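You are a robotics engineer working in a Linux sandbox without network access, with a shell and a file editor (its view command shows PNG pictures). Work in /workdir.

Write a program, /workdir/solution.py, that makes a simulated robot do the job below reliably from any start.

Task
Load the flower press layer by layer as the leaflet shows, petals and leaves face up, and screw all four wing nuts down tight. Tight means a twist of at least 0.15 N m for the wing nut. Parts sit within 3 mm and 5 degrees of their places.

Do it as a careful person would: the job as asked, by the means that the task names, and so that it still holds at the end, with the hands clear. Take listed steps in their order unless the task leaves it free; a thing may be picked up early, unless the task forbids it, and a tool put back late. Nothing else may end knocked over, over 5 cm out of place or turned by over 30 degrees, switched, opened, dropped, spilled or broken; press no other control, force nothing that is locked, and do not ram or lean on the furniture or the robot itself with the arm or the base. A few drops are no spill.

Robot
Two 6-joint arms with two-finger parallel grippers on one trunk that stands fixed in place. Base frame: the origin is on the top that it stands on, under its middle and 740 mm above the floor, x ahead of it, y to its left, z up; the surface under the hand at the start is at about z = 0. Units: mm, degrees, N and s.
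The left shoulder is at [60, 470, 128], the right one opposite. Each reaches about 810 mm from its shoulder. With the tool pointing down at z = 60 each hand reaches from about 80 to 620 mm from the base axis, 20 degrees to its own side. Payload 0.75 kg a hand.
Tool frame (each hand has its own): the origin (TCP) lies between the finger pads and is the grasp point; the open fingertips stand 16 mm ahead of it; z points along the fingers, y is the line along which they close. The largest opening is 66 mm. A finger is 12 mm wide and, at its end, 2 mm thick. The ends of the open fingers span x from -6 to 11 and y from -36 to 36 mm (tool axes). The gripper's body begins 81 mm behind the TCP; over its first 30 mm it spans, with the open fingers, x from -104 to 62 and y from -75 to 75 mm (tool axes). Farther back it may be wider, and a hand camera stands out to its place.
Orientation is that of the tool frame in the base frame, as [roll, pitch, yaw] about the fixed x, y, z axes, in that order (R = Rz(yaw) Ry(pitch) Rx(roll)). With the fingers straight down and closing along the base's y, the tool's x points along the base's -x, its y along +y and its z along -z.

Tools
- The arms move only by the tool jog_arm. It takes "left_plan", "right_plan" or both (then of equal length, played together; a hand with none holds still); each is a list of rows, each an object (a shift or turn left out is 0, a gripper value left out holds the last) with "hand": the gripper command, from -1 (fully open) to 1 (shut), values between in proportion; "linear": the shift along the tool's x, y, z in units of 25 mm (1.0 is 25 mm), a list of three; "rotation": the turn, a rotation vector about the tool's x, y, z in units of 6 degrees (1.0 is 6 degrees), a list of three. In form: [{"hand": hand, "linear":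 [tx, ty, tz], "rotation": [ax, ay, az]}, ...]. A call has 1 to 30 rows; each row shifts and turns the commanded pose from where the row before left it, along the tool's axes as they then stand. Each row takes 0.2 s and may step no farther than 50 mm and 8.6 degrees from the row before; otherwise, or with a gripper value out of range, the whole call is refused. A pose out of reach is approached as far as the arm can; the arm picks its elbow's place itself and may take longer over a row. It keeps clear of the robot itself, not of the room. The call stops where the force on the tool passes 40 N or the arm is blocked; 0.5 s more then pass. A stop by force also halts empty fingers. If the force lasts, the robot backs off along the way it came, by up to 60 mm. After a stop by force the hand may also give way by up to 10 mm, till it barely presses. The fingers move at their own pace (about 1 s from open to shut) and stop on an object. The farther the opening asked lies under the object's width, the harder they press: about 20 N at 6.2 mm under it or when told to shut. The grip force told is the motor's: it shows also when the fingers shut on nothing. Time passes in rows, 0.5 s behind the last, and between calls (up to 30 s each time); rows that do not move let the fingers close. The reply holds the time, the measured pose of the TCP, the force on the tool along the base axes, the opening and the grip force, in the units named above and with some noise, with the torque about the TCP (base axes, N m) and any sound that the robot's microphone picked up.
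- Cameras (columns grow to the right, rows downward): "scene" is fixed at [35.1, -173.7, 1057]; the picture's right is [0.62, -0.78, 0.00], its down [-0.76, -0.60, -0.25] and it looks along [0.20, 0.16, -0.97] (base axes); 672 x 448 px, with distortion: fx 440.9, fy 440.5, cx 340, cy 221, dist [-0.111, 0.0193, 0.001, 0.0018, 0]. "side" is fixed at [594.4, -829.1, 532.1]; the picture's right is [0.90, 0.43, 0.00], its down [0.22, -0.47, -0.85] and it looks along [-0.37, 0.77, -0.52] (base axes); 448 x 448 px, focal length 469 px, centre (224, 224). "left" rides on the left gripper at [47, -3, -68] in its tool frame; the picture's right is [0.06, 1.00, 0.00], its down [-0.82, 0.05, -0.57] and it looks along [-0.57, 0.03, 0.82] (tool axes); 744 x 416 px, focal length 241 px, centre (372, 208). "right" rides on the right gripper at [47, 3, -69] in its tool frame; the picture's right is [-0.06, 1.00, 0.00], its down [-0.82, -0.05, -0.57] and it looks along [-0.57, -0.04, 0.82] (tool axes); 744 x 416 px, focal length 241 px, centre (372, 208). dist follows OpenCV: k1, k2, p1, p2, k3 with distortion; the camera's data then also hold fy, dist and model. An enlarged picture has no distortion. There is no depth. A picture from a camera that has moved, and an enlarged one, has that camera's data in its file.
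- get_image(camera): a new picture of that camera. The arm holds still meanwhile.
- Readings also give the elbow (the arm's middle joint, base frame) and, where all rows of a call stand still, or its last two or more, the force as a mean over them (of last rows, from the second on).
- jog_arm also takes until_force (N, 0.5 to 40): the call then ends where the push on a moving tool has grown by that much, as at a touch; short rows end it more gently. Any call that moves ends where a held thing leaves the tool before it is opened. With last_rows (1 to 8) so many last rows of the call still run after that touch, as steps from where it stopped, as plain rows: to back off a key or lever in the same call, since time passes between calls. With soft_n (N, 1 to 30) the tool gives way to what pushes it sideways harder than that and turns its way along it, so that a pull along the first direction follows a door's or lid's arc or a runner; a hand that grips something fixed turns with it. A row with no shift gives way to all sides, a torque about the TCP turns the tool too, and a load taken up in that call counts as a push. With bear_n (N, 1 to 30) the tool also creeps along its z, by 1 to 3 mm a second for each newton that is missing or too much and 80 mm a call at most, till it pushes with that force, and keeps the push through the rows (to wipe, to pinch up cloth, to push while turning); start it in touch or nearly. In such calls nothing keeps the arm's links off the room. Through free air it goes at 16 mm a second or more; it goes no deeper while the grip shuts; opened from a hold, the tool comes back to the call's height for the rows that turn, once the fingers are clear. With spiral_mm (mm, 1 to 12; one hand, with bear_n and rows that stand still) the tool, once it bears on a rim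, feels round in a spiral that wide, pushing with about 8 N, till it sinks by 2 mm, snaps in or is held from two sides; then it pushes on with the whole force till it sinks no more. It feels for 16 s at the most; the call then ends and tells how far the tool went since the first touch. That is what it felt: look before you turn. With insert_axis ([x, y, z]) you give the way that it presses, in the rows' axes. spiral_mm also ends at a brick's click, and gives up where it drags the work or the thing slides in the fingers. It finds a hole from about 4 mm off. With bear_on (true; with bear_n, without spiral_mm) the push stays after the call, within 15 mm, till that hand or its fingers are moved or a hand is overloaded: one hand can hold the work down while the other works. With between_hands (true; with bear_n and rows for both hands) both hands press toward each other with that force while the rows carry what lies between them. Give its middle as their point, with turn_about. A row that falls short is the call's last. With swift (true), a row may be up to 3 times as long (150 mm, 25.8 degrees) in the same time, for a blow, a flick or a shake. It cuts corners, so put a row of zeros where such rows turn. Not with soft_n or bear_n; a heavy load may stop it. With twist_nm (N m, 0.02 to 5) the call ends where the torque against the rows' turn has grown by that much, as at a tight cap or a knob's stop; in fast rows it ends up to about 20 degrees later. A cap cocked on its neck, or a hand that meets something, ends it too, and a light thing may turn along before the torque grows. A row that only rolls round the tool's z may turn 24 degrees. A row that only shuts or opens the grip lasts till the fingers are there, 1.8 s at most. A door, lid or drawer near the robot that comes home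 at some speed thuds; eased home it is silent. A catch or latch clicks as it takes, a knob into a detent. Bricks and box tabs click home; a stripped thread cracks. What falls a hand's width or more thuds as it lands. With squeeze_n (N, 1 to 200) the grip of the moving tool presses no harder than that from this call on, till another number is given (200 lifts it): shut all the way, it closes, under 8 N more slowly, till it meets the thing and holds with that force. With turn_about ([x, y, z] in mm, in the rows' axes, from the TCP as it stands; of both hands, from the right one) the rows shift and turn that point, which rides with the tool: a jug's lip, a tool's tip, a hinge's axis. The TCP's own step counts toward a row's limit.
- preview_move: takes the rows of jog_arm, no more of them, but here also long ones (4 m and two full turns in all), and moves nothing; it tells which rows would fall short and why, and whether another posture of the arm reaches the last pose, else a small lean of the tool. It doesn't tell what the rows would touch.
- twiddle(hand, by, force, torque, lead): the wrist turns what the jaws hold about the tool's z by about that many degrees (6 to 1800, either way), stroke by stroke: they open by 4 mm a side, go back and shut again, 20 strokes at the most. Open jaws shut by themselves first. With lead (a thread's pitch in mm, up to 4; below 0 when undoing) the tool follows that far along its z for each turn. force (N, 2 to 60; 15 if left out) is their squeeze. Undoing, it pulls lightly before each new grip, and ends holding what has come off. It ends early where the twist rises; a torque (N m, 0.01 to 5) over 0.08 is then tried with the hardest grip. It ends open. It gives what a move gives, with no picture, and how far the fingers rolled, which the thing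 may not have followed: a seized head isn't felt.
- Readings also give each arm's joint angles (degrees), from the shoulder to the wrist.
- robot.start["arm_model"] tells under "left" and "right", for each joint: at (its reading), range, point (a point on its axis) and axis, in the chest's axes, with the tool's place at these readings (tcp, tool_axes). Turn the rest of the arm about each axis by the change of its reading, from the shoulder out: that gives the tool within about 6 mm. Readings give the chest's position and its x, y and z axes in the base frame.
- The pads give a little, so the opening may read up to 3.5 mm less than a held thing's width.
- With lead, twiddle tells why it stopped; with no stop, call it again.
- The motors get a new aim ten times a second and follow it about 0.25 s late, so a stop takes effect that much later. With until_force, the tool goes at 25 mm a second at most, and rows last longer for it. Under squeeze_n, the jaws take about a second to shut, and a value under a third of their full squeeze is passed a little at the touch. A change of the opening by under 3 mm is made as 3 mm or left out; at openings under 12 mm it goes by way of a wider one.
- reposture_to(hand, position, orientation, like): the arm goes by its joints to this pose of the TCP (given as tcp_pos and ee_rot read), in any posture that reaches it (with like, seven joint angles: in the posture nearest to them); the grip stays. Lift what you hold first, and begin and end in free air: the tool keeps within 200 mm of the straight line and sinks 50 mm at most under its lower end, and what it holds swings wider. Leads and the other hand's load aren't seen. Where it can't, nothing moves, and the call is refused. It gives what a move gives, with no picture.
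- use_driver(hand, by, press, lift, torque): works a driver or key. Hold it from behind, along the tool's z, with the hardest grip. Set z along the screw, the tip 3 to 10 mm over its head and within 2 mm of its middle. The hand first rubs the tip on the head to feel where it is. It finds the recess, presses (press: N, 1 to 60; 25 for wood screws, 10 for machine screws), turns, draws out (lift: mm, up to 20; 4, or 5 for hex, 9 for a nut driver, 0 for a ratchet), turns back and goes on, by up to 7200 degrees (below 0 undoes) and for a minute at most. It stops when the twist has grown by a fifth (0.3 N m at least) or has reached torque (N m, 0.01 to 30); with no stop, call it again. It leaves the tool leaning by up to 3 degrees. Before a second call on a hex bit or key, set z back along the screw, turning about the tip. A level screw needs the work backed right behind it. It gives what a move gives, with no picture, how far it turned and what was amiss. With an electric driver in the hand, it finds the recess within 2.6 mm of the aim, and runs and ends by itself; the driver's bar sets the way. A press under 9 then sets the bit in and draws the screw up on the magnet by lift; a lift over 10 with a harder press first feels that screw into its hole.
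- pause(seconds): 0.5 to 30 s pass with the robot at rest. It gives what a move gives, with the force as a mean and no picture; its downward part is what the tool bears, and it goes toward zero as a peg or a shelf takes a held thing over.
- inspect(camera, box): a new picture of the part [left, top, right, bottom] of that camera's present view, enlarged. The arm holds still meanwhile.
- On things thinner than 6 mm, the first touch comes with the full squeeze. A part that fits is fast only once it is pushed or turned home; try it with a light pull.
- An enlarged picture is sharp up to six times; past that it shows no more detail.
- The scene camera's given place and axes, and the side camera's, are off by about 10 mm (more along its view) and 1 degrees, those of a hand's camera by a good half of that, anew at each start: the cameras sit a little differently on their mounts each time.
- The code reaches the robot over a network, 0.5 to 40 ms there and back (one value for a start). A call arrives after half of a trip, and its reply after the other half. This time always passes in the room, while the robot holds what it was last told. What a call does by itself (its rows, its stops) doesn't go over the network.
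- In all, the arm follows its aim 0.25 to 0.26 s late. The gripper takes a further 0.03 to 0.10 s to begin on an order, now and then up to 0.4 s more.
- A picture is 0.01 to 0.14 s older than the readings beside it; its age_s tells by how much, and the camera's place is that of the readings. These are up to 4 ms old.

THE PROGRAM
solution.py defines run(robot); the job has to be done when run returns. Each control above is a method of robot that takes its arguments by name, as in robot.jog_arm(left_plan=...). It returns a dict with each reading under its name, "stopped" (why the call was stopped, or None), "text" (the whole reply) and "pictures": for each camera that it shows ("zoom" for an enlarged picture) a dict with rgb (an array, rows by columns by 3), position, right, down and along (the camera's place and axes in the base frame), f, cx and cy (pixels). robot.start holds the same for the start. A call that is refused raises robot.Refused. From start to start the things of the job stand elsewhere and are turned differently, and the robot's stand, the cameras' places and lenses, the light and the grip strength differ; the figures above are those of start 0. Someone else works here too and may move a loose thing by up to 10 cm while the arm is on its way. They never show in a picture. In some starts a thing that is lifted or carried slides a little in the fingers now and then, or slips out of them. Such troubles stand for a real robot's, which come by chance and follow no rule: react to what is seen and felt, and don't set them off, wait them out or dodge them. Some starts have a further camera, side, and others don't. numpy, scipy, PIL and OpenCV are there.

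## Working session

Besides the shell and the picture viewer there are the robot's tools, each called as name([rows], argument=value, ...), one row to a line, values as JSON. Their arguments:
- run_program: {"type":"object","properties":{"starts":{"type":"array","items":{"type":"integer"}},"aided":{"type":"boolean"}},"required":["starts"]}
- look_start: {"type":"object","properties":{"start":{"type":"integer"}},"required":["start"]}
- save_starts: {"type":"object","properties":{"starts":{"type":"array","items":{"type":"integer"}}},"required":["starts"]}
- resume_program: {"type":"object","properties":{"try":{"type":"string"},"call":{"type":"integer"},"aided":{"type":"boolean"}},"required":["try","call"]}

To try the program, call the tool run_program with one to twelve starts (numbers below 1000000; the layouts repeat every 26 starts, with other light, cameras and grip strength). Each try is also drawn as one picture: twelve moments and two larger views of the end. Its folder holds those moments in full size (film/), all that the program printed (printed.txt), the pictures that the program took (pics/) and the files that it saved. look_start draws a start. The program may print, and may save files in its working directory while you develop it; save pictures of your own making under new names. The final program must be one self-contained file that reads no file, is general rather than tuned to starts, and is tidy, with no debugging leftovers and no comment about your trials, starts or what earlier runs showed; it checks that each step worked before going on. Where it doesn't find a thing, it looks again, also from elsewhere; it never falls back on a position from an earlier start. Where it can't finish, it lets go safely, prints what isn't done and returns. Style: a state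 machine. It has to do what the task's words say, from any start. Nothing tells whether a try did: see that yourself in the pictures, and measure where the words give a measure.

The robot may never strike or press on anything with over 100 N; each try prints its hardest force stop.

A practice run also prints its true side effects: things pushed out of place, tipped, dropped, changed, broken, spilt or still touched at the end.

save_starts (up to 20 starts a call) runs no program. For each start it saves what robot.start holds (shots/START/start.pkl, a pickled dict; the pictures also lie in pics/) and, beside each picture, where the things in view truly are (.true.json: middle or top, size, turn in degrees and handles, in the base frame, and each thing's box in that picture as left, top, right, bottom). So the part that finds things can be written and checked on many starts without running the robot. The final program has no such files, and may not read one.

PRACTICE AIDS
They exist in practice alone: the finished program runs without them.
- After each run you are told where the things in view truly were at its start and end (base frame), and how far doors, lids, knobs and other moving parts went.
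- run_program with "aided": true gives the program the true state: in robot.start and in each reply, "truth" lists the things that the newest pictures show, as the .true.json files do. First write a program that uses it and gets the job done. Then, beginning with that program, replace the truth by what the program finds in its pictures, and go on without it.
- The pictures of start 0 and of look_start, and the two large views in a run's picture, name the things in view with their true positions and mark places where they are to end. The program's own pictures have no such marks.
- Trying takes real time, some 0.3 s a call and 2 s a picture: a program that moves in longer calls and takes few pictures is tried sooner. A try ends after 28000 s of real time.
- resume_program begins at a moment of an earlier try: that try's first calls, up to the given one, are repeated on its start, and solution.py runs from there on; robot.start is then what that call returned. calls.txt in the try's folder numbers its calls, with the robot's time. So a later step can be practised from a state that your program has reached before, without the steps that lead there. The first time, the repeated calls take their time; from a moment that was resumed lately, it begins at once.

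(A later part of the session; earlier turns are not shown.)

```bash
cd /workdir && wc -l src/*.py && cat mk.sh && cat src/h_job.py
```

```text
  147 src/a_geometry.py
  194 src/b_things.py
  175 src/c_shot.py
  152 src/d_kin.py
   84 src/e_a_room.py
  248 src/e_b_arm.py
  130 src/f_find.py
   99 src/g_plan.py
  705 src/h_job.py
 1934 total
#!/bin/bash
# usage: mk.sh [python lines appended]   |  mk.sh final
cd /workdir
if [ "$1" = final ]; then cat src/*.py > solution.py; else (cat src/*.py dev/h.py dev/hook.py; for l in "$@"; do echo "$l"; done) > solution.py; fi
python3 -m py_compile solution.py && wc -l solution.py


# ---------------------------------------------------------------------------
# The job
# ---------------------------------------------------------------------------
SURE = 0.6
PARKING = {"left": shift(335, 470, 260) @ pointing_down(0), "right": shift(290, -520, 260) @ pointing_down(0)}
LOOKOUTS = {"left": [(160, 120), (290, 120), (420, 120), (420, 370), (290, 370), (190, 320)],
            "right": [(280, -170), (250, 50), (440, 20), (450, -170), (450, -400), (280, -400), (110, -330), (110, -130)]}
FREE_FIELD = (186, 0, 558, 208)
WRIST_ROLL = np.array([0, 0, 0, 0, 0, 1.0])
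PITCH = 1.0
TIGHT = 0.3


class State(enum.Enum):
    PREPARE = enum.auto()
    CHOOSE = enum.auto()
    FIND_PRESS = enum.auto()
    CALIBRATE = enum.auto()
    SURVEY = enum.auto()
    MOVE_PRESS = enum.auto()
    SIGHT_PRESS = enum.auto()
    LAY_LAYER = enum.auto()
    FETCH_PART = enum.auto()
    SET_COLLAR = enum.auto()
    START_NUT = enum.auto()
    RUN_DOWN = enum.auto()
    TIGHTEN = enum.auto()
    RECOVER = enum.auto()
    FINISH = enum.auto()
    DONE = enum.auto()


class Job:
    """A state machine. Each state is the method of its name and returns the next
    state; a step that does not work raises Trouble, which leads to RECOVER."""

    def __init__(self, robot):
        self.robot, self.room, self.press, self.parts = robot, Room(), Press(), []
        self.left, self.right = Arm(robot, "left", self.room), Arm(robot, "right", self.room)
        self.arm = self.right
        self.calibration = Calibration([self.left.body, self.right.body])
        self.calibrated, self.surveyed, self.mat = set(), set(), {}
        self.press_found, self.sighted_by = False, None
        self.drags_left, self.searches, self.troubles = 10, 0, []
        self.loose, self.tight = [], set()
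        self.origin = None
        self.state = State.PREPARE

    def run(self):
        while self.state is not State.DONE:
            try:
                self.state = getattr(self, self.state.name.lower())()
            except (Trouble, self.robot.Refused) as trouble:
                self.state = self.after(trouble)

    def after(self, trouble):
        print(f"{self.state.name}: {trouble}")
        progress = len(self.press.layers) + len(self.press.collars) + len(self.press.nuts)
        self.troubles.append(progress)
        if self.state is State.FINISH:
            return State.DONE
        return State.RECOVER if self.troubles.count(progress) < 8 else State.FINISH

    # -- The states ---------------------------------------------------------

    def prepare(self):
        """Parks the arms, and finds from the fingers how each camera sits."""
        for arm in (self.right, self.left):
            arm.opening = 40
            arm.travel(PARKING[arm.side])
            shot = arm.shoot(box=(272, 104, 472, 216))
            shot.clear[3:-3, 3:-3] = 1
            fit = Fit(shot, fingers(arm.gap), arm.tool, 10, 0, (8, 8, 0.6, 0.6))
            fit = Fit(shot, fingers(arm.gap), fit.pose, 2, 0, (8, 8, 0.6, 0.6))
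            if fit.score > 0.7:
                self.calibration.add(arm.body, fit, False)
            arm.grip(OPEN)
        return State.CHOOSE

    def choose(self):
        """Takes the first thing that is still to be done."""
        press = self.press
        self.mind()
        if not self.press_found:
            return State.FIND_PRESS
        sheets_left = press.wanted in SHEETS
        misplaced = self.drags_left and not press.collars and awkwardness(press.pose, sheets_left) > (
            25 if press.layers else 8)
        with_left = sheets_left and (press.pose[1, 3] > 0 or not misplaced)
        for arm in [self.right] + [self.left] * bool(with_left):
            if arm not in self.surveyed:
                self.use(arm)
                return State.SURVEY if arm in self.calibrated else State.CALIBRATE
        if misplaced:
            return State.MOVE_PRESS
        self.use(self.left if sheets_left else self.right)
        if press.wanted in LEAFLET:
            return State.LAY_LAYER if self.sighted_by is self.arm else State.SIGHT_PRESS
        if self.loose:
            return State.RUN_DOWN
        if press.wanted:
            part = self.next_part()
            if part.lies or tilt_of(self.choose_grip(part)) < 179:
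                return State.FETCH_PART
            return State.SET_COLLAR if part.kind is COLLAR else State.START_NUT
        return State.TIGHTEN if len(self.tight) < 4 else State.FINISH

    def find_press(self):
        """Looks for the press where it was last, and then all over the table."""
        press = self.press
        places = [] if press.pose is None else [(self.arm, press.pose[:2, 3])]
        for arm, place in places + [(self.right, place) for place in self.lookouts("right")]:
            self.use(arm)
            rough = arm not in self.calibrated
            guesses = hunt(self.overlook(place), PLANK, press.top - 7, 7, True, 3)
            if press.pose is not None:
                guesses = [guess @ turn(2, 180 * (abs(wrap(yaw_of(guess) - yaw_of(press.pose))) > 90))
                           for guess in guesses]
            for guess in guesses:
                shot = arm.shoot_at(press.shape, guess, 30)
                fit = fit_wood(shot, press.shape, guess, [0, 1] if press.collars else range(2, 6), rough)
                if press.wanted is BOARD:
                    closed = fit_wood(shot, Press(LEAFLET).shape, guess, [6, 7], rough)
                    if closed.score > max(0.72, fit.score):
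                        fit = closed
                        press.layers.append(BOARD)
                if fit.score > 0.72 and (press.layers or fit.score > fit_wood(shot, BOARD.shape, guess, [1], rough).score):
                    press.pose = level(*fit.pose[:2, 3], 0, yaw_of(fit.pose))
                    if not press.layers:
                        self.calibration.new_place(press.pose)
                        self.calibration.add(arm.body, fit, True)
                        press.pose = self.calibration.places[-1]
                    self.press_found, self.sighted_by = True, None
                    return State.CHOOSE
        raise Trouble("the press is not to be seen")

    def calibrate(self):
        """Looks at the bare base from the postures that tell most about the arm's errors.
        That also corrects the other arm, so what it has surveyed is out of date."""
        arm, calibration = self.arm, self.calibration
        views = []
        for yaw, lean, distance in itertools.product(range(-180, 180, 30), (-10, 5, 20, 35), (230, 320, 420)):
            tool = arm.viewpoint(carry(self.press.pose, [0, 0, 30]), yaw, lean, distance)
            if tool[2, 3] > 130 and arm.effort(tool) < 22 and not self.room.intrusion(carry(tool, HAND_POINTS), 30):
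                views.append((tool, distance))
        misses = 0
        while calibration.count(arm.body) < 8:
            views = [view for view in views if arm.solve(view[0]) is not None]
            if misses > 2 or not views:
                raise Trouble("the views of the base do not agree")
            count, base = calibration.count(arm.body), calibration.places[-1]
            gains = [calibration.gain(arm.body, arm.body.joints(tool), distance) if count > 1
                     else -abs(distance - 320) - abs(arm.body.joints(tool)[[3, 5]]).sum() for tool, distance in views]
            arm.travel(views.pop(np.argmax(gains))[0])
            shot = arm.shoot_at(BASE, base, 12 if count > 2 else 40)
            if count > 2:
                fit = Fit(shot, BASE, base, 6, 2, (6, 4, 1.5, 2))
            else:
                fit = fit_wood(shot, BASE, Fit(shot, BASE, base, 30, 8, (20, 10, 4, 8), warm=True).pose, range(2, 6), True)
            if fit.score > 0.72:
                calibration.add(arm.body, fit, True)
            misses += calibration.count(arm.body) <= count
        self.press.pose = calibration.places[-1]
        self.calibrated.add(arm)
        self.surveyed.clear()
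        self.room.forget()
        return State.CHOOSE

    def survey(self):
        """Finds the parts on this arm's side, and where the table is free."""
        arm = self.arm
        others = [part for part in self.parts if (part.kind in SHEETS) == (arm is self.right)]
        shots, found = [], []
        for place in self.lookouts(arm.side):
            shots.append(self.overlook(place))
            if arm is self.left:
                self.find_sheets(shots[-1], found)
            else:
                self.find_board(shots[-1], found)
                self.find_small_parts(shots[-1], found)
        self.parts = others + found
        for shot in shots:
            self.room.carve(shot, [self.press] + [part for part in self.parts if part.kind not in SHEETS])
        self.room.build()
        self.surveyed.add(arm)
        return State.CHOOSE

    def move_press(self):
        """Pulls the press by a stud toward where the arms work well, after clearing its way."""
        press = self.press
        arms = [arm for arm in (self.right, self.left) if arm in self.calibrated]
        parts = [part for part in self.parts if part.kind not in SHEETS]
        stuck = [part for part in parts if not self.can_grip(part)]
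        self.mind()
        try:
            pulls, blocking = plan_drag(press, arms, parts, stuck, press.wanted in SHEETS)
        except Trouble:
            self.drags_left = 0
            return State.CHOOSE
        if blocking:
            self.use(self.right)
            self.set_aside(blocking[0], [pose for pull in pulls for pose in pull.path])
            return State.CHOOSE
        pull, arm = pulls[0], pulls[0].arm
        self.use(arm)
        self.drags_left -= 1

        def on_stud(height):
            return shift(*press.stud(pull.number)[:2, 3], height) @ pull.grip

        arm.opening = 26
        arm.travel(on_stud(STUD_TOP - press.top + 20))
        for slack in (8, 2, 2):
            self.sight(slack)
            if slack > 2 or apart(arm.tool, on_stud(0)) > 1.2:
                arm.settle(on_stud(STUD_TOP - press.top), 0.8)
        self.go_down(on_stud(0))
        arm.grip(0, squeeze_n=200)
        if arm.gap < 3:
            raise Trouble("the fingers missed the stud")
        self.press_found, held = False, arm.tool
        way = pull.end - pull.start
        for share in np.r_[np.linspace(0, 1, 2 + int(pull.length / 25))[1:], 1, 1]:
            trailing = arm.goal[:3, 3] - arm.tool[:3, 3]
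            if np.linalg.norm(trailing) > 35 or arm.send(arm.line(shift(*(way * share + 0.8 * trailing)) @ held, 12)):
                break
        press.pose = Pull(press.pose, pull.number, shift(*(arm.tool - held)[:2, 3]) @ press.pose).path[-1]
        arm.play([arm.joints - arm.lag] * 2)
        arm.grip(26)
        arm.rise(130)
        return State.CHOOSE

    def sight_press(self):
        """Measures the press from the posture in which the next layer will be laid,
        and counts that layer if it is there already."""
        arm, press, kind = self.arm, self.press, self.press.wanted
        arm.opening = kind.opening
        arm.travel(self.seat(kind) @ shift(z=STUD_TOP + 28) @ layer_grip(kind))
        bottom = press.top
        fit = self.spot(kind.shape, press.pose @ shift(z=bottom), 5, (2, 1.5, 1, 2), 2)
        if fit.score > SURE and (fit.share([1]) > 0.4 if kind is BOARD else kind_of_sheet(fit, self.mat[arm]) is kind):
            press.layers.append(kind)
        self.sight(5)
        place = press.pose @ shift(z=bottom)
        if press.top > bottom and np.linalg.norm(to_twist(inverse(place) @ fit.pose)[:3]) > 3.5:
            press.layers.pop()
        if press.top > bottom:
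            self.parts = [part for part in self.parts if apart(part.pose, place) > 20]
        elif any(apart(part.pose, place) < 5 for part in self.parts):
            raise Trouble(f"the {kind.name} does not lie in its place")
        self.sighted_by = arm if (press.wanted in SHEETS) == (kind in SHEETS) else None
        return State.CHOOSE

    def lay_layer(self):
        """Takes the next sheet or the board, and lets it down between or over the studs."""
        arm, press, kind = self.arm, self.press, self.press.wanted
        part, grip, seat = self.next_part(), layer_grip(kind), self.seat(kind)
        self.sighted_by = None
        self.mind(part)
        part.pose = easiest([(0, part.frame @ turn(2, flip)) for flip in (0, 180)],
                            lambda frame: arm.effort(frame @ grip, kind.opening, Room.CLUTTER))
        self.pick(part, grip)
        over = seat @ shift(z=STUD_TOP + 30)
        if kind is not BOARD:
            arm.travel(easiest([(0, over @ shift(y=side) @ grip) for side in (-100, 100)],
                               lambda tool: arm.effort(tool) + apart(tool, arm.tool) / 50))
            self.check_load()
            fit = self.spot(press.shape, press.pose, 5, (3, 2, 0.7, 2), 2)
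            if fit.score < 0.45 or apart(fit.pose, press.pose) > 3.5:
                raise Trouble("the press is not where it was")
        arm.travel(over @ grip)
        for _ in range(3):
            self.line_up(seat @ shift(z=STUD_TOP + 8), grip)
            if self.thread(seat @ shift(z=STUD_TOP - 10)):
                break
            arm.rise(arm.tool[2, 3] + 25, 8)
        else:
            raise Trouble(f"the {kind.name} catches on the studs")
        jut = -carry(inverse(arm.hold), finger_points(arm.gap))[:, 2].min()
        self.go_down(seat @ shift(z=press.top + (-2 if kind is BOARD else 1.5 + max(0, jut))) @ inverse(arm.hold), 6)
        if kind is BOARD:
            tips = Shape([stud(place, press.top + BOARD.height) for place in STUDS], [], board_solids(press.top))
            shot = arm.shoot_at(tips, seat, 10)
            if best_fit(Fit(shot, tips, seat, slack, 0, (2, 2, 1, 1)) for slack in (0, 3)).score < 0.45:
                raise Trouble("the studs do not show through the board")
        self.let_go(seat @ shift(z=press.top))
        return State.SIGHT_PRESS

    def fetch_part(self):
        """Brings the next collar or nut to where, and as, it can be taken from straight above."""
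        self.set_aside(self.next_part(), [self.press.pose])
        return State.CHOOSE

    def set_collar(self):
        arm, press = self.arm, self.press
        number = min(set(range(4)) - press.collars)
        part = self.next_part()
        self.pick(part, self.choose_grip(part))
        for _ in range(3):
            foot, tool = self.hold_over(number, 0)
< truncated lines 319-426 >
...ARKING[self.arm.side])
            self.arm = arm

    def mind(self, but=None):
        things = self.parts + [self.press] * (self.press.pose is not None)
        self.room.furnish([thing for thing in things if thing is not but])

    def lookouts(self, side):
        """The places to look at; they shift after each trouble."""
        return LOOKOUTS[side] + carry(turn(2, 137 * self.searches), [50 * (self.searches > 0), 0, 0])[:2]

    def overlook(self, place):
        """A picture of the table around a place."""
        arm = self.arm
        arm.opening = OPEN
        options = [(abs(lean - 4) + abs(yaw) / 4 + (400 - distance) / 5, (yaw, lean, distance))
                   for yaw in range(-90, 91, 15) for lean in range(-20, 41, 6) for distance in (400, 350)]

        def effort(view):
            tool = arm.viewpoint(np.r_[place, 0], *view)
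            return 2 * arm.effort(tool) + self.room.intrusion(carry(tool, HAND_POINTS), 30)

        arm.travel(arm.viewpoint(np.r_[place, 0], *easiest(options, effort, 300)))
        return arm.shoot(box=FREE_FIELD)

    def find_sheets(self, shot, found):
        self.mat[self.arm] = colour_of_mat(shot)
        for guess in hunt(shot, SHEET, RACK_TOP + 3, 2.5, False, 12):
            if all(apart(guess, thing.pose) > 25 for thing in found + [self.press]):
                fit = Fit(shot, CARD.shape, guess @ shift(z=RACK_TOP), 4, 4, (4, 2, 0.7, 4))
                kind = fit.score > 0.75 and kind_of_sheet(fit, self.mat[self.arm])
                if kind and shot.shows(carry(fit.view, kind.shape.corners)).mean() > 0.7:
                    found.append(Part(kind, levelled(fit.pose)))

    def find_board(self, shot, found):
        if BOARD not in self.press.layers + [part.kind for part in found]:
            for guess in hunt(shot, PLANK, 8, 5, True, 3):
                if apart(guess, self.press.pose) > 60:
                    fit = fit_wood(shot, BOARD.shape, guess, [1], False)
                    if fit.score > 0.72:
                        found.append(Part(BOARD, levelled(fit.pose)))
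                        return

    def find_small_parts(self, shot, found):
        for point in specks(shot, [self.press] + [part for part in found if part.kind is BOARD]):
            if all(apart(point, part.pose) > 20 for part in found):
                score, part = fit_small_part(self.arm.shoot_at(NUT.shape, shift(*point), 15), point)
                if score > SURE:
                    found.append(part)

    def spot(self, shape, pose, slack, doubt, slack_yaw):
        """Fits a thing near where it should be, in an enlarged picture."""
        arm = self.arm
        shot = arm.shoot_at(shape, pose, 8 + slack)
        if arm.load:
            shot.cover(arm.load.shape, arm.carried, 2)
        return best_fit((Fit(shot, shape, pose, slack * share, slack_yaw * share, doubt) for share in (1, 0.4, 0)), 0.8)

    def sight(self, slack):
        """Measures anew where the press stands."""
        fit = self.spot(self.press.shape, self.press.pose, slack, (3, 2, 0.7, 3), slack / 2)
        if fit.score < 0.5:
            raise Trouble("the press is not where it was")
        self.press.pose = levelled(fit.pose, STUD_TOP)

    def spot_stud(self, foot):
        """Measures a stud's tip near the place that the whole press has given."""
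        tip = Shape([stud((0, 0), self.press.top + COLLAR.height + 1)], [(circle(2.05, 16), STUD_TOP)])
        fit = self.spot(tip, foot, 2, (1.5, 0.1, 0.1, 0.1), 0)
        return levelled(fit.pose, STUD_TOP) if fit.score > 0.5 and apart(fit.pose, foot) < 2.5 else foot

    def check_load(self):
        """Measures how the load sits in the fingers; returns how far it has shifted there."""
        arm, shape = self.arm, self.arm.load.shape
        shot = arm.shoot_at(shape, arm.carried, 14)
        pivot = arm.tool @ shift(4, 0, FINGERTIP - 4)
        round_one = arm.load.kind is COLLAR
        fits = (Fit(shot, shape, pivot @ shift(x=slide) @ turn(1, pitch) @ inverse(pivot) @ arm.carried,
                    3, 0 if round_one else 3, (2, 2, 3, 0.1 if round_one else 3))
                for slide in (0, -6, 6) for pitch in (0, -8, 8, -16, 16, -26, 26))
        fit = next(fits)
        if fit.score < 0.8:
            fit = max(fit, best_fit(fits), key=lambda other: other.score + 0.15 * (other is fit))
        if fit.score < 0.5 or arm.gap < 5:
            raise Trouble(f"the {arm.load.kind.name} is not in the fingers as it should be")
        shifted = np.linalg.norm(carry(fit.pose, shape.corners) - carry(arm.carried, shape.corners), axis=1).max()
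        arm.hold = inverse(arm.tool) @ fit.pose
        return shifted

    # -- Handling -----------------------------------------------------------

    def next_part(self):
        """The part to take next: an upright one, and the nearest to the press."""
        parts = [part for part in self.parts if part.kind is self.press.wanted]
        if not parts:
            raise Trouble(f"no {self.press.wanted.name} is to be seen")
        return min(parts, key=lambda part: (part.lies, apart(part.pose, self.press.pose)))

    def seat(self, kind):
        """The press's pose, turned end for end if the arm lays a layer better so."""
        return easiest([(0, self.press.pose @ turn(2, flip)) for flip in (0, 180)], lambda seat: max(
            self.arm.effort(seat @ shift(z=z) @ layer_grip(kind), floor=STUD_TOP + 20)
            for z in (self.press.top + 2, STUD_TOP + 8)), 150)

    def choose_grip(self, part):
        """The right hand's best grip on the board, a collar or a nut."""
        kind = part.kind
        if kind is BOARD:
            grips = [(0, turn(2, flip) @ layer_grip(BOARD)) for flip in (0, 180)]
        elif part.lies:
            grips = [(0, tipping_grip(kind))] + [(15 + abs(lean) / 4 + yaw % 180 / 4, side_grip(kind, yaw, lean))
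                                                 for yaw in range(0, 360, 90) for lean in (-28, -14, 0, 14, 28)]
        else:
            grips = [(lean and 12 + lean / 3, upright_grip(kind, yaw, lean))
                     for yaw in range(0, 360, 15 if kind is COLLAR else 180) for lean in (0, 10, 20, 30)]
        self.mind(part)
        return easiest(grips, lambda grip: self.right.effort(part.frame @ grip, part.opening))

    def can_grip(self, part):
        try:
            return self.choose_grip(part) is not None
        except Trouble:
            return False

    def go_down(self, tool, pace=9):
        stopped = self.arm.lower(tool, pace)
        if stopped:
            raise Trouble(stopped)

    def pick(self, part, grip):
        """Homes in on a part by sight, grips it and lifts it a little."""
        arm, kind = self.arm, part.kind
        hover = np.ptp(carry(part.pose, part.shape.corners)[:, 2]) - carry(grip, [4, 0, FINGERTIP])[2] + 11
        tilt, yaw = (4 if part.lies else 1), (0 if kind is COLLAR and not part.lies else 1)
        arm.opening = part.opening
        arm.travel(shift(z=hover + 42) @ part.frame @ grip)
        for attempt in range(5):
            slack = 3 if attempt else 10
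            fit = self.spot(part.shape, part.pose, slack, (slack / 2.5 + 1, 2, tilt, 0.1 + 4 * yaw), 0.7 * slack * yaw)
            if fit.score < SURE:
                raise Trouble(f"the {kind.name} is not where it was")
            part.pose = fit.pose
            miss = carry(inverse(arm.tool), (shift(z=hover) @ part.frame @ grip)[:3, 3])
            if attempt and abs(miss[1]) < 1.2 and np.linalg.norm(miss) < 3:
                break
            arm.settle(shift(z=hover) @ part.frame @ grip, 0.8)
        self.origin = part.frame @ grip
        self.go_down(self.origin, 7)
        arm.ease()
        arm.grip(0, squeeze_n=6 if part.lies else kind.squeeze)
        arm.load, arm.hold = part, inverse(arm.tool) @ part.pose
        if arm.gap < 5:
            raise Trouble(f"the fingers missed the {kind.name}")
        arm.rise(arm.tool[2, 3] + 14, 8)
        self.check_load()

    def let_go(self, pose):
        """Opens the fingers on a part that should come to rest in a pose."""
        arm, part = self.arm, self.arm.load
        arm.grip(part.opening)
        part.pose, arm.load = pose, None

    def set_aside(self, part, path):
        """Takes a part to a roomy spot off the press's path. A lying one is stood up there
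        if the grip allows it; if not, it is laid so that the next grip will."""
        arm, kind = self.arm, part.kind
        put = then = grip = self.choose_grip(part)
        if part.lies and not np.allclose(grip, tipping_grip(kind)):
            then = tipping_grip(kind)
        elif kind is not BOARD:
            put, then = side_grip(kind, 0, 42) if part.lies else grip, upright_grip(kind, 0, 0)
        room = 115 if kind is BOARD else 50
        others = [other for other in self.parts if other is not part]
        options = []
        for reach, heading in itertools.product(range(260, 441, 30), range(-30, 80, 6)):
            spot = (shift(*SHOULDERS["right"][:2]) @ turn(2, heading) @ shift(reach))[:3, 3]
            if (self.room.at(self.room.space, spot) > room and all(apart(spot, pose) > room + 100 for pose in path)
                    and all(apart(spot, other.pose) > room + (85 if other.kind is BOARD else 10) for other in others)):
                options += [(apart(spot, part.pose) / 40, shift(*spot) @ turn(2, yaw)) for yaw in range(0, 360, 20)]
        frame = easiest(options, lambda frame: sum(arm.effort(frame @ way, part.opening) for way in (put, then)))
        self.pick(part, grip)
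        tool = frame @ put
        arm.travel(shift(z=30) @ tool)
        self.check_load()
        underside = np.vstack([carry(arm.hold, part.shape.corners), finger_points(arm.gap)])
        tool = shift(z=0.5 - carry(tool, underside)[:, 2].min()) @ tool
        arm.settle(shift(z=15) @ tool, 2)
        self.go_down(tool, 6)
        rest = Part(kind, arm.carried)
        self.let_go(lying(kind, *rest.frame[:2, 3], yaw_of(rest.frame)) if rest.lies
                    else level(*rest.pose[:2, 3], 0, yaw_of(rest.pose)))
        arm.play(arm.line(arm.goal @ shift(z=-35), 15))

    def hold_over(self, number, wrist):
        """Brings the collar or nut in the hand just over a stud's tip, by sight, with the wrist
        near an angle. Returns the poses of the stud's foot and of the tool."""
        arm, press = self.arm, self.press

        def over(foot, yaw, height):
            if tilt_of(pointing_down(0) @ arm.hold) > 12:
                raise Trouble(f"the {arm.load.kind.name} hangs aslant in the fingers")
            return foot @ level(0, 0, STUD_TOP + height, yaw) @ inverse(arm.hold)

        def effort(yaw):
            low = over(press.stud(number), yaw, -10)
            return arm.effort(low, arm.load.opening, STUD_TOP + 1) + abs(arm.need(low)[5] - wrist) / 8

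        yaw = easiest([(0, yaw) for yaw in range(0, 360, 10)], effort)
        arm.travel(over(press.stud(number), yaw, 45))
        self.check_load()
        self.sight(5)
        arm.settle(over(press.stud(number), yaw, 28), 1)
        self.sight(2)
        foot = self.spot_stud(press.stud(number))
        self.check_load()
        arm.settle(over(foot, yaw, 6), 0.45)
        return foot, over(foot, yaw, 6)

    def empty_hand(self):
        """Puts a load back where it was taken, opens the fingers and rises."""
        arm = self.arm
        if arm.load and arm.gap > 5:
            arm.travel(shift(z=25) @ self.origin)
            arm.settle(shift(z=15) @ self.origin, 2)
            arm.lower(shift(z=1) @ self.origin, 5)
        arm.grip(arm.load.opening if arm.load else max(arm.opening, NUT.opening))
        arm.load = None
        arm.rise(140)

    def line_up(self, goal, grip):
        """Brings the layer in the hand to a pose, by sight."""
        arm = self.arm
        for attempt in range(5):
            self.check_load()
            if tilt_of(grip @ arm.hold) > 9:
                raise Trouble(f"the {arm.load.kind.name} hangs aslant in the fingers")
            corners = carry(inverse(goal) @ arm.carried, at_height(STUDS, 0))
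            if attempt and np.linalg.norm(corners[:, :2] - STUDS, axis=1).max() < 0.9:
                return
            arm.settle(goal @ inverse(arm.hold), 0.5)

    def thread(self, goal):
        """Lowers the load past the studs' tips; tells whether it went freely."""
        arm = self.arm
        stopped = arm.lower(goal @ inverse(arm.hold), 4)
        return self.check_load() < 3.5 and not stopped and arm.carried[2, 3] < goal[2, 3] + 4

    # -- Screwing -----------------------------------------------------------

    def reach_nut(self, number):
        """Brings the open fingers round a nut on its stud; returns its gap over the collar."""
        arm, press = self.arm, self.press
        pose = press.pose @ press.nuts[number]
        arm.opening = NUT.opening
        for height in (50, 26):
            flip = min((0, 180), key=lambda flip: abs(70 + arm.body.joints(pose @ body_grip(flip, height))[5]))
            if height > 30:
                arm.travel(pose @ body_grip(flip, height))
                self.sight(10)
                pose = press.pose @ press.nuts[number]
            else:
                arm.travel(pose @ body_grip(flip, height + 10))
                arm.settle(pose @ body_grip(flip, height), 0.6)
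            shot = arm.shoot_at(NUT.shape, pose, 10)
            fit = best_fit((Fit(shot, NUT.shape, pose @ shift(z=z) @ turn(2, yaw), 3, 15, (2, 2, 0.5, 10))
                            for z in (0, -3) for yaw in range(0, 180, 30)), 0.85)
            if fit.score < SURE:
                raise Trouble("the nut is not to be seen on its stud")
            pose = levelled(fit.pose)
        press.nuts[number] = inverse(press.pose) @ pose
        flip = min((0, 180), key=lambda flip: abs(arm.joints[5] - arm.body.joints(pose @ body_grip(flip, 3))[5]))
        if apart(arm.tool, pose @ body_grip(flip, 3)) > 0.9:
            arm.settle(pose @ body_grip(flip, 26), 0.6)
        self.go_down(pose @ body_grip(flip, 3), 6)
        return press.nuts[number][2, 3] - press.top - COLLAR.height

    def roll(self, angle, step, **options):
        """Turns the wrist alone to an angle, by so many degrees a row. Returns why it stopped short, or None."""
        arm = self.arm
        way = angle - arm.aim[5]
        return arm.send(arm.aim + np.outer(np.linspace(0, way, 2 + int(abs(way) / step))[1:], WRIST_ROLL), **options)

    def turn_till_tight(self):
        """Turns the gripped nut slowly, for one stroke at most; tells whether it has got tight."""
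        arm = self.arm
        while arm.aim[5] < 155:
            if self.roll(min(160, arm.aim[5] + 90), 3.2, twist_nm=0.12) or arm.torque[2] > 0.12:
                while arm.aim[5] < 160:
                    self.roll(arm.aim[5] + 3, 1.6)
                    if arm.torque[2] > TIGHT:
                        return True
        return False


def run(robot):
    Job(robot).run()
```

```bash
cd /workdir && sed -n 305,432p src/h_job.py
```

```text
            middle = carry(inverse(foot) @ arm.carried, UP * 4.5)
            if apart(middle, UP) < 3 and middle[2] < STUD_TOP - 1:
                break
            arm.rise(arm.tool[2, 3] + 25, 8)
        else:
            raise Trouble("the collar catches on the stud")
        place = foot @ shift(z=press.top)
        self.let_go(place)
        arm.rise(110)
        fit = self.spot(COLLAR.shape, place, 3, (2, 2, 0.5, 0.1), 0)
        if fit.score < SURE or np.linalg.norm(fit.pose[:3, 3] - place[:3, 3]) > 3:
            raise Trouble("the collar is not on its stud")
        press.collars.add(number)
        self.parts.remove(part)
        return State.CHOOSE

    def start_nut(self):
        """Sets an upright nut on a stud and turns it till the thread has taken it."""
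        arm, press = self.arm, self.press
        number = min(set(range(4)) - set(press.nuts))
        part = self.next_part()
        self.pick(part, self.choose_grip(part))
        for _ in range(3):
            foot, tool = self.hold_over(number, -110)
            self.go_down(shift(z=-10) @ tool, 3)
            self.roll(160, 12)
            self.check_load()
            seated = carry(inverse(foot), arm.carried[:3, 3])
            if apart(seated, UP) < 2.5 and STUD_TOP - 5 < seated[2] < STUD_TOP - 1.3:
                press.nuts[number] = inverse(press.pose) @ levelled(arm.carried)
                self.loose.append(number)
                self.parts.remove(part)
                arm.load = None
                arm.grip(NUT.opening)
                return State.RUN_DOWN
            arm.rise(arm.tool[2, 3] + 25, 8)
        raise Trouble("the nut does not take the thread")

    def run_down(self):
        """Spins a nut down, in half turns, till it is close over its collar."""
        arm, press, number = self.arm, self.press, self.loose[0]
        for _ in range(5):
            before = self.reach_nut(number)
            strokes = int((before - 0.6) / (PITCH / 2))
            for stroke in range(min(strokes, 6)):
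                if stroke:
                    self.roll(-20, 22)
                arm.grip(0, squeeze_n=20)
                stopped = self.roll(160, 18, twist_nm=0.25)
                arm.grip(NUT.opening)
                if stopped:
                    break
            if strokes <= 6:
                self.loose.remove(number)
                arm.rise(125)
                return State.CHOOSE
        raise Trouble("the nut does not go down")

    def tighten(self):
        """Tightens the nuts crosswise, round after round, till none of them gives any more."""
        arm, press = self.arm, self.press
        number = next(iter(press.nuts))
        self.reach_nut(number)
        turned = -arm.joints[5]
        for _ in range(8):
            arm.grip(0, squeeze_n=200)
            tight = self.turn_till_tight()
            turned += arm.joints[5]
            arm.grip(NUT.opening)
            if tight:
                break
            self.roll(arm.aim[5] - 180, 22)
            turned -= arm.joints[5]
        else:
            raise Trouble("the nut does not get tight")
        arm.rise(125)
        press.nuts[number] = press.nuts.pop(number)
        self.tight = self.tight | {number} if turned < 60 else set()
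        return State.CHOOSE

    def recover(self):
        """Puts back what the hand holds, and has everything looked for anew."""
        arm = self.arm
        self.searches += 1
        self.press_found = False
        self.surveyed.discard(arm)
        self.empty_hand()
        return State.CHOOSE

    def finish(self):
        press = self.press
        missing = [f"the {kind.name} is not laid" for kind in LEAFLET[len(press.layers):]]
        missing += [f"{4 - len(done)} {what}" for done, what in (
            (press.collars, "collars are not on"), (self.tight, "wing nuts are not tight")) if len(done) < 4]
        print("Not done: " + "; ".join(missing) if missing else "The press is loaded and screwed down.")
        self.empty_hand()
        self.mind()
        self.arm.travel(PARKING[self.arm.side])
        return State.DONE

    # -- Looking ------------------------------------------------------------

    def use(self, arm):
        """Only one arm is over the work at a time."""
        if arm is not self.arm:
            self.arm.travel(PARKING[self.arm.side])
            self.arm = arm

    def mind(self, but=None):
        things = self.parts + [self.press] * (self.press.pose is not None)
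        self.room.furnish([thing for thing in things if thing is not but])

    def lookouts(self, side):
        """The places to look at; they shift after each trouble."""
        return LOOKOUTS[side] + carry(turn(2, 137 * self.searches), [50 * (self.searches > 0), 0, 0])[:2]

    def overlook(self, place):
        """A picture of the table around a place."""
        arm = self.arm
        arm.opening = OPEN
        options = [(abs(lean - 4) + abs(yaw) / 4 + (400 - distance) / 5, (yaw, lean, distance))
                   for yaw in range(-90, 91, 15) for lean in range(-20, 41, 6) for distance in (400, 350)]

        def effort(view):
            tool = arm.viewpoint(np.r_[place, 0], *view)
            return 2 * arm.effort(tool) + self.room.intrusion(carry(tool, HAND_POINTS), 30)

        arm.travel(arm.viewpoint(np.r_[place, 0], *easiest(options, effort, 300)))
```

```bash
cd /workdir && cat src/e_a_room.py src/e_b_arm.py
```

```text
# ---------------------------------------------------------------------------
# A map of how high things stand on the table
# ---------------------------------------------------------------------------
MAST = np.array([-12.0, 0.0])
LEFT_WALL = 600


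def off_mat(shot):
    """Tells which pixels show something else than the mat, the least red thing there is."""
    redness = shot.colours[..., 0] - shot.colours[..., 1]
    return (redness > np.percentile(redness[shot.clear > 0], 20) + 0.11).astype(np.uint8)


def disc(radius):
    return cv2.getStructuringElement(cv2.MORPH_ELLIPSE, (2 * radius + 1, 2 * radius + 1))


class Room:
    """The table is free where it has been seen bare. What else has been seen is
    taken to be as high as the rack, or to rise like the leaflet at the far side."""

    CORNER, SIZE, CELL = np.array([-150.0, -800.0]), (360, 640), 2.5
    CLUTTER, UNSEEN, FAR_SIDE = 25, 90, 480

    def __init__(self):
        self.x, self.y = self.CORNER[:, None, None] + np.indices(self.SIZE) * self.CELL
        self.forget()
        self.build()

    def forget(self):
        self.seen, self.bare = np.zeros(self.SIZE, bool), np.zeros(self.SIZE, bool)

    def carve(self, shot, things):
        """Learns from a picture; the table under and behind the known things is bare."""
        covered = off_mat(shot)
        for thing in things:
            covered &= 1 - shot.silhouette(thing.shape, thing.pose, shot.focal / 70)
        points = carry(inverse(shot.camera), np.c_[self.x.ravel(), self.y.ravel(), np.zeros(self.x.size)])
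        seen = (shot.shows(points) & (points[:, 2] < 650)).reshape(self.SIZE)
        covered = shot.sample(shot.pixels(points).reshape(*self.SIZE, 2), covered.astype(np.float32)) > 0.5
        covered = cv2.morphologyEx((covered & seen).astype(np.uint8), cv2.MORPH_OPEN, disc(1))
        self.seen |= seen
        self.bare |= seen & (cv2.morphologyEx(covered, cv2.MORPH_CLOSE, disc(5)) == 0)

    def build(self):
        heights = np.where(self.bare, 0, np.where(self.seen, self.CLUTTER, self.UNSEEN)).astype(np.float32)
        for row in np.flatnonzero(self.x[:, 0] > self.FAR_SIDE):
            heights[row] = np.where(self.bare[row], 0, np.maximum(heights[row], heights[row - 1] + 1.5 * self.CELL))
        for x, y, radius, height in ((0, 0, 46, 36), (0, 0, 33, 76), (60, 470, 105, 200), (60, -470, 105, 200)):
            heights[np.hypot(self.x - x, self.y - y) < radius] = height
        self.fixed = heights
        self.space = cv2.distanceTransform((heights == 0).astype(np.uint8), cv2.DIST_L2, 5) * self.CELL
        self.furnish([])

    def furnish(self, things):
        """Draws the things that the hand has to keep clear of."""
        heights = self.fixed.copy()
        solids = [carry(thing.pose, solid.corners) for thing in things
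                  for solid in thing.shape.solids + thing.shape.screens]
        for corners in solids:
            layer = np.zeros(self.SIZE, np.float32)
            cv2.fillConvexPoly(layer, cv2.convexHull(np.fliplr(self.cells(corners)).astype(np.int32)), corners[:, 2].max())
            np.maximum(heights, layer, out=heights)
        self.tight, self.snug, self.wide = (cv2.dilate(heights, disc(cells)) for cells in (1, 3, 7))

    def cells(self, points):
        return np.clip(np.rint((points[..., :2] - self.CORNER) / self.CELL).astype(int), 0, np.subtract(self.SIZE, 1))

    def at(self, grid, points):
        cells = self.cells(points)
        return grid[cells[..., 0], cells[..., 1]]

    def intrusion(self, points, margin):
        """How far points come into a margin over the things, or near the mast or the wall."""
        over = (3 * self.at(self.snug, points) + self.at(self.wide, points)) / 4 + margin - points[:, 2]
        beside = np.maximum(35 + margin - np.linalg.norm(points[:, :2] - MAST, axis=1), points[:, 1] - LEFT_WALL)
        return max(0, over.max(), beside.max())

    def crowding(self, points, floor):
        """How many finger points are in things that stand higher than a floor."""
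        heights = self.at(self.tight, points)
        return ((heights > floor) & (heights + 1 > points[:, 2])).sum()


# ---------------------------------------------------------------------------
# Moving an arm and looking with its camera
# ---------------------------------------------------------------------------
class Trouble(Exception):
    """A step did not work."""


def camera_of(picture):
    pose = shift(*picture["position"])
    pose[:3, :3] = Rotation.from_matrix(np.c_[picture["right"], picture["down"], picture["along"]]).as_matrix()
    return pose


def eased(count):
    """Shares of a way, row by row, that begin and end gently."""
    share = np.arange(1, count + 1) / count
    return share ** 2 * (3 - 2 * share)


class Arm:
    """One arm. Its aim is the joint angles last commanded. The joints trail the
    aim by a lag, which is steady as long as the tool keeps going down; so every
    exact move comes from above. Its load is the part that it carries, and its
    hold that part's pose in the tool's frame."""

    APPROACH = (0.6, 1, 1, 0.65, 0.35, 0.15, 0.04, 0, 0)
    USUAL_LAG = np.array([0, 0.5, 0, 0, 0.2, 0])

    def __init__(self, robot, side, room):
        self.robot, self.side, self.room = robot, side, room
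        self.opening = OPEN
        self.load, self.hold = None, None
        self.lag = self.USUAL_LAG
        self.read(robot.start)
        self.aim, self.aim_known = self.joints - self.lag, False
        picture = robot.get_image(camera=side)["pictures"][side]
        self.body = Body(side, inverse(forward(side, self.joints)[0]) @ camera_of(picture))
        self.lens = picture["f"], np.array([picture["cx"], picture["cy"]]), np.flip(picture["rgb"].shape[:2])

    def read(self, reply):
        told = shift(*reply[self.side + "_tcp_pos"])
        told[:3, :3] = Rotation.from_euler("xyz", reply[self.side + "_ee_rot"], degrees=True).as_matrix()
        self.joints = backward(self.side, told)
        if self.joints is None:
            self.joints = np.delete(reply[self.side + "_joint angles"], 2)
        self.gap = reply[self.side + "_finger_gap"]
        self.force = np.array(reply[self.side + "_wrist_force"])
        self.torque = np.array(reply[self.side + "_torque"])

    @property
    def tool(self):
        return self.body.tool(self.joints)

    @property
    def goal(self):
        return self.body.tool(self.aim + self.lag)

    @property
    def carried(self):
        """The pose of the load."""
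        return self.tool @ self.hold

    def solve(self, tool):
        """The readings for a tool pose; None where the arm cannot take it."""
        joints = self.body.joints(tool)
        if joints is None or (joints < JOINT_LOW[self.side]).any() or (joints > JOINT_HIGH).any():
            return None
        return joints

    def effort(self, tool, gap=OPEN, floor=0):
        """How ill a tool pose suits the arm and the room; infinite if it is out of reach."""
        joints = self.solve(tool)
        if joints is None:
            return np.inf
        return (strain(joints) + 5 * self.room.intrusion(carry(tool, HAND_POINTS), 4)
                + 3 * self.room.crowding(carry(tool, finger_points(gap)), floor))

    def need(self, tool):
        joints = self.solve(tool)
        if joints is None:
            raise Trouble(f"the {self.side} arm cannot reach {np.rint(tool[:3, 3])}")
        return joints

    def send(self, aims, **options):
        """Plays joint aims, a row for each. Returns why the arm stopped short, or None."""
        rows = []
        for aim in aims:
            whole = to_twist(inverse(forward(self.side, self.aim)[0]) @ forward(self.side, aim)[0])
            only_roll = abs(aim - self.aim)[:5].max() < 1e-9
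            count = 1 + int(max(np.linalg.norm(whole[:3]) / 46, np.linalg.norm(whole[3:]) / DEG / (23 if only_roll else 8.2)))
            for joints in np.linspace(self.aim, aim, count + 1)[1:]:
                step = to_twist(inverse(forward(self.side, self.aim)[0]) @ forward(self.side, joints)[0])
                rows.append({"hand": float(1 - 2 * self.opening / OPEN), "linear": (step[:3] / 25).round(6).tolist(),
                             "rotation": (step[3:] / DEG / 6).round(6).tolist()})
                self.aim = joints
        for first in range(0, len(rows), 30):
            reply = self.robot.jog_arm(**{self.side + "_plan": rows[first:first + 30]}, **options)
            self.read(reply)
            if reply["stopped"] or abs(self.joints - self.aim).max() > 6:
                self.aim, self.aim_known = self.joints, False
                return reply["stopped"] or "the arm fell short"
        return None

    def play(self, aims):
        stopped = self.send(aims)
        if stopped:
            raise Trouble(stopped)

    def renew_aim(self):
        """A stop leaves the commanded pose uncertain; in free air it is set anew."""
        if not self.aim_known:
            told = forward(self.side, self.aim)[0]
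            try:
                self.read(self.robot.reposture_to(
                    hand=self.side, position=told[:3, 3].tolist(), like=np.insert(self.aim, 2, 0).tolist(),
                    orientation=Rotation.from_matrix(told[:3, :3]).as_euler("xyz", degrees=True).tolist()))
                self.aim_known = True
            except self.robot.Refused:
                pass

    def line(self, tool, pace):
        """Aims along a straight line to a tool pose, at about so many mm a row."""
        first = self.goal
        way, swing = tool[:3, 3] - first[:3, 3], to_twist(inverse(first) @ tool) * [0, 0, 0, 1, 1, 1]
        count = 3 + int(max(np.linalg.norm(way) / pace, np.linalg.norm(swing) / DEG / 5))
        aims = []
        for share in eased(count):
            joints = self.body.joints(shift(*way * share) @ first @ from_twist(swing * share))
            if joints is None or joints[2] < JOINT_LOW[self.side][2] - 8:
                break
            aims.append(joints - self.lag)
        return aims or [self.aim]

    def rise(self, height, pace=25):
        """Lifts the tool straight up to a height, or as far as the arm allows."""
        if self.tool[2, 3] < height - 8:
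            self.play(self.line(shift(z=height + 8 - self.goal[2, 3]) @ self.goal, pace))
            self.renew_aim()

    def swing(self, joints, rest=0):
        """Goes by the joints, which bows the way upward and outward."""
        target = joints - self.lag
        poses = [forward(self.side, aim)[0] for aim in np.linspace(self.aim, target, 7)]
        steps = np.array([to_twist(inverse(a) @ b) for a, b in zip(poses, poses[1:])])
        count = 3 + int(6 * max(np.linalg.norm(steps[:, :3], axis=1).max() / 30,
                                np.linalg.norm(steps[:, 3:], axis=1).max() / DEG / 5.4))
        legs = 1 + count // 28
        for end in np.linspace(self.aim, target, legs + 1)[1:]:
            aims = self.aim + np.outer(eased(min(28, count // legs + 2 * (legs > 1))), end - self.aim)
            self.play(list(aims) + [end] * (rest if np.allclose(end, target) else 0))

    def raised(self, joints, height):
        """The joints with the tool at a height or above; where the arm is too short, it tips back."""
        tool = self.body.tool(joints)
        lift = height - tool[2, 3]
        if lift <= 0:
            return joints
        above = self.solve(shift(z=lift) @ tool)
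        return joints - [0, lift / apart(tool, SHOULDERS[self.side]) / DEG, 0, 0, 0, 0] if above is None else above

    def route(self, joints):
        """The lowest way to some joints on which hand and load are clear of all things."""
        points = [HAND_POINTS, finger_points(self.gap)[::3]]
        if self.load:
            corners = carry(self.hold, self.load.shape.corners)
            points += [np.linspace(corners, corners.mean(0), 4).reshape(-1, 3)]
        points, here = np.vstack(points), self.aim + self.lag
        hub = np.array([35, 0, 90, 0, 90, 0.0])
        hubs = [np.r_[hub[:5], roll] for roll in (here[5], joints[5])]
        best = np.inf, None
        for height, by_hub in itertools.product((40, 60, 80, 100, 120, 145, 170, 200, 240), (False, True)):
            detour = height / 20 + 12 * by_hub
            if detour < best[0]:
                stops = [self.raised(here, height), *hubs * by_hub, self.raised(joints, height)]
                way = np.vstack([np.linspace(a, b, 2 + int(abs((b - a) * [3, 3, 3, 1, 1, 1]).max() / 7))
                                 for a, b in zip(stops, stops[1:])])
                worst = max(self.room.intrusion(carry(self.body.tool(q), points), 28) for q in way)
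                best = min(best, (detour + 2 * worst, stops), key=lambda option: option[0])
        return best[1]

    def travel(self, tool):
        """Goes to a tool pose, over all things on the way, and comes to rest."""
        joints = self.need(tool)
        stops = self.route(joints)
        self.rise(self.body.tool(stops[0])[2, 3])
        self.renew_aim()
        self.lag = self.USUAL_LAG
        for stop in stops[1:]:
            if min(abs(stop - joints).max(), abs(stop - self.aim - self.lag).max()) > 0.5:
                self.swing(stop)
        self.swing(joints, rest=2)
        self.lag = (self.joints - self.aim) * [0, 1, 1, 0, 1, 0]

    def settle(self, tool, tolerance=0.7, tries=6):
        """Comes down to a tool pose again and again, learning the lag, till it is there."""
        joints = self.need(tool)
        above = self.solve(shift(z=32) @ tool)
        lift = np.zeros(6) if above is None else above - joints
        lift[1] = min(lift[1], -2.5)
        for attempt in range(tries):
            self.play([joints - self.lag + lift * share for share in self.APPROACH])
            lag, miss = self.joints - self.aim, self.tool[:3, 3] - tool[:3, 3]
            if np.hypot(*miss[:2]) < tolerance and abs(miss[2]) < 3:
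                break
            self.lag = self.lag + (lag - self.lag) * (0.5 if attempt else 0.8)
        self.lag = lag

    def lower(self, tool, pace=9, **options):
        """Goes on down to a tool pose. Returns why it stopped short, or None."""
        aims = self.line(tool, pace)
        return self.send(aims + aims[-1:], **options)

    def ease(self):
        """Takes the downward push off the tool; the joints' friction keeps it in place."""
        self.play(self.line(shift(z=4) @ self.goal, 9)[-1:])

    def grip(self, opening, **options):
        self.opening = opening
        return self.send([self.aim], **options)

    def shoot(self, points=None, box=None):
        """A picture: the whole view, a box of it, or the part around some points."""
        focal, middle, size = self.lens
        if points is not None:
            seen = carry(inverse(self.tool @ self.body.mount), points)
            pixels = np.clip(seen[:, :2] / np.maximum(seen[:, 2:], 20) * focal + middle, 0, size)
            half = np.clip(max(np.ptp(pixels, axis=0) / size), 1 / 6, 1) * size / 2
            centre = np.clip((pixels.min(0) + pixels.max(0)) / 2, half, size - half)
            box = np.r_[centre - half, centre + half] if half[0] < 0.45 * size[0] else None
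        if box is None:
            picture = self.robot.get_image(camera=self.side)["pictures"][self.side]
        else:
            picture = self.robot.inspect(camera=self.side, box=[float(v) for v in box])["pictures"]["zoom"]
        shot = Shot(picture, self.joints, self.tool @ self.body.mount)
        shot.cover(fingers(self.gap, True), self.tool, 1)
        return shot

    def shoot_at(self, shape, pose, margin):
        """A picture of a thing and of a margin around it."""
        corners = carry(pose, shape.corners)
        return self.shoot(np.vstack([corners + offset for offset in at_height(rectangle(margin, margin), 0)]))

    def viewpoint(self, point, yaw, lean, distance):
        """The tool pose that has a point in the middle of the camera's free field."""
        tool = pointing_down(yaw, lean)
        return shift(*(point - carry(tool @ self.body.mount, np.array([0, -0.45, 0.893]) * distance))) @ tool
```

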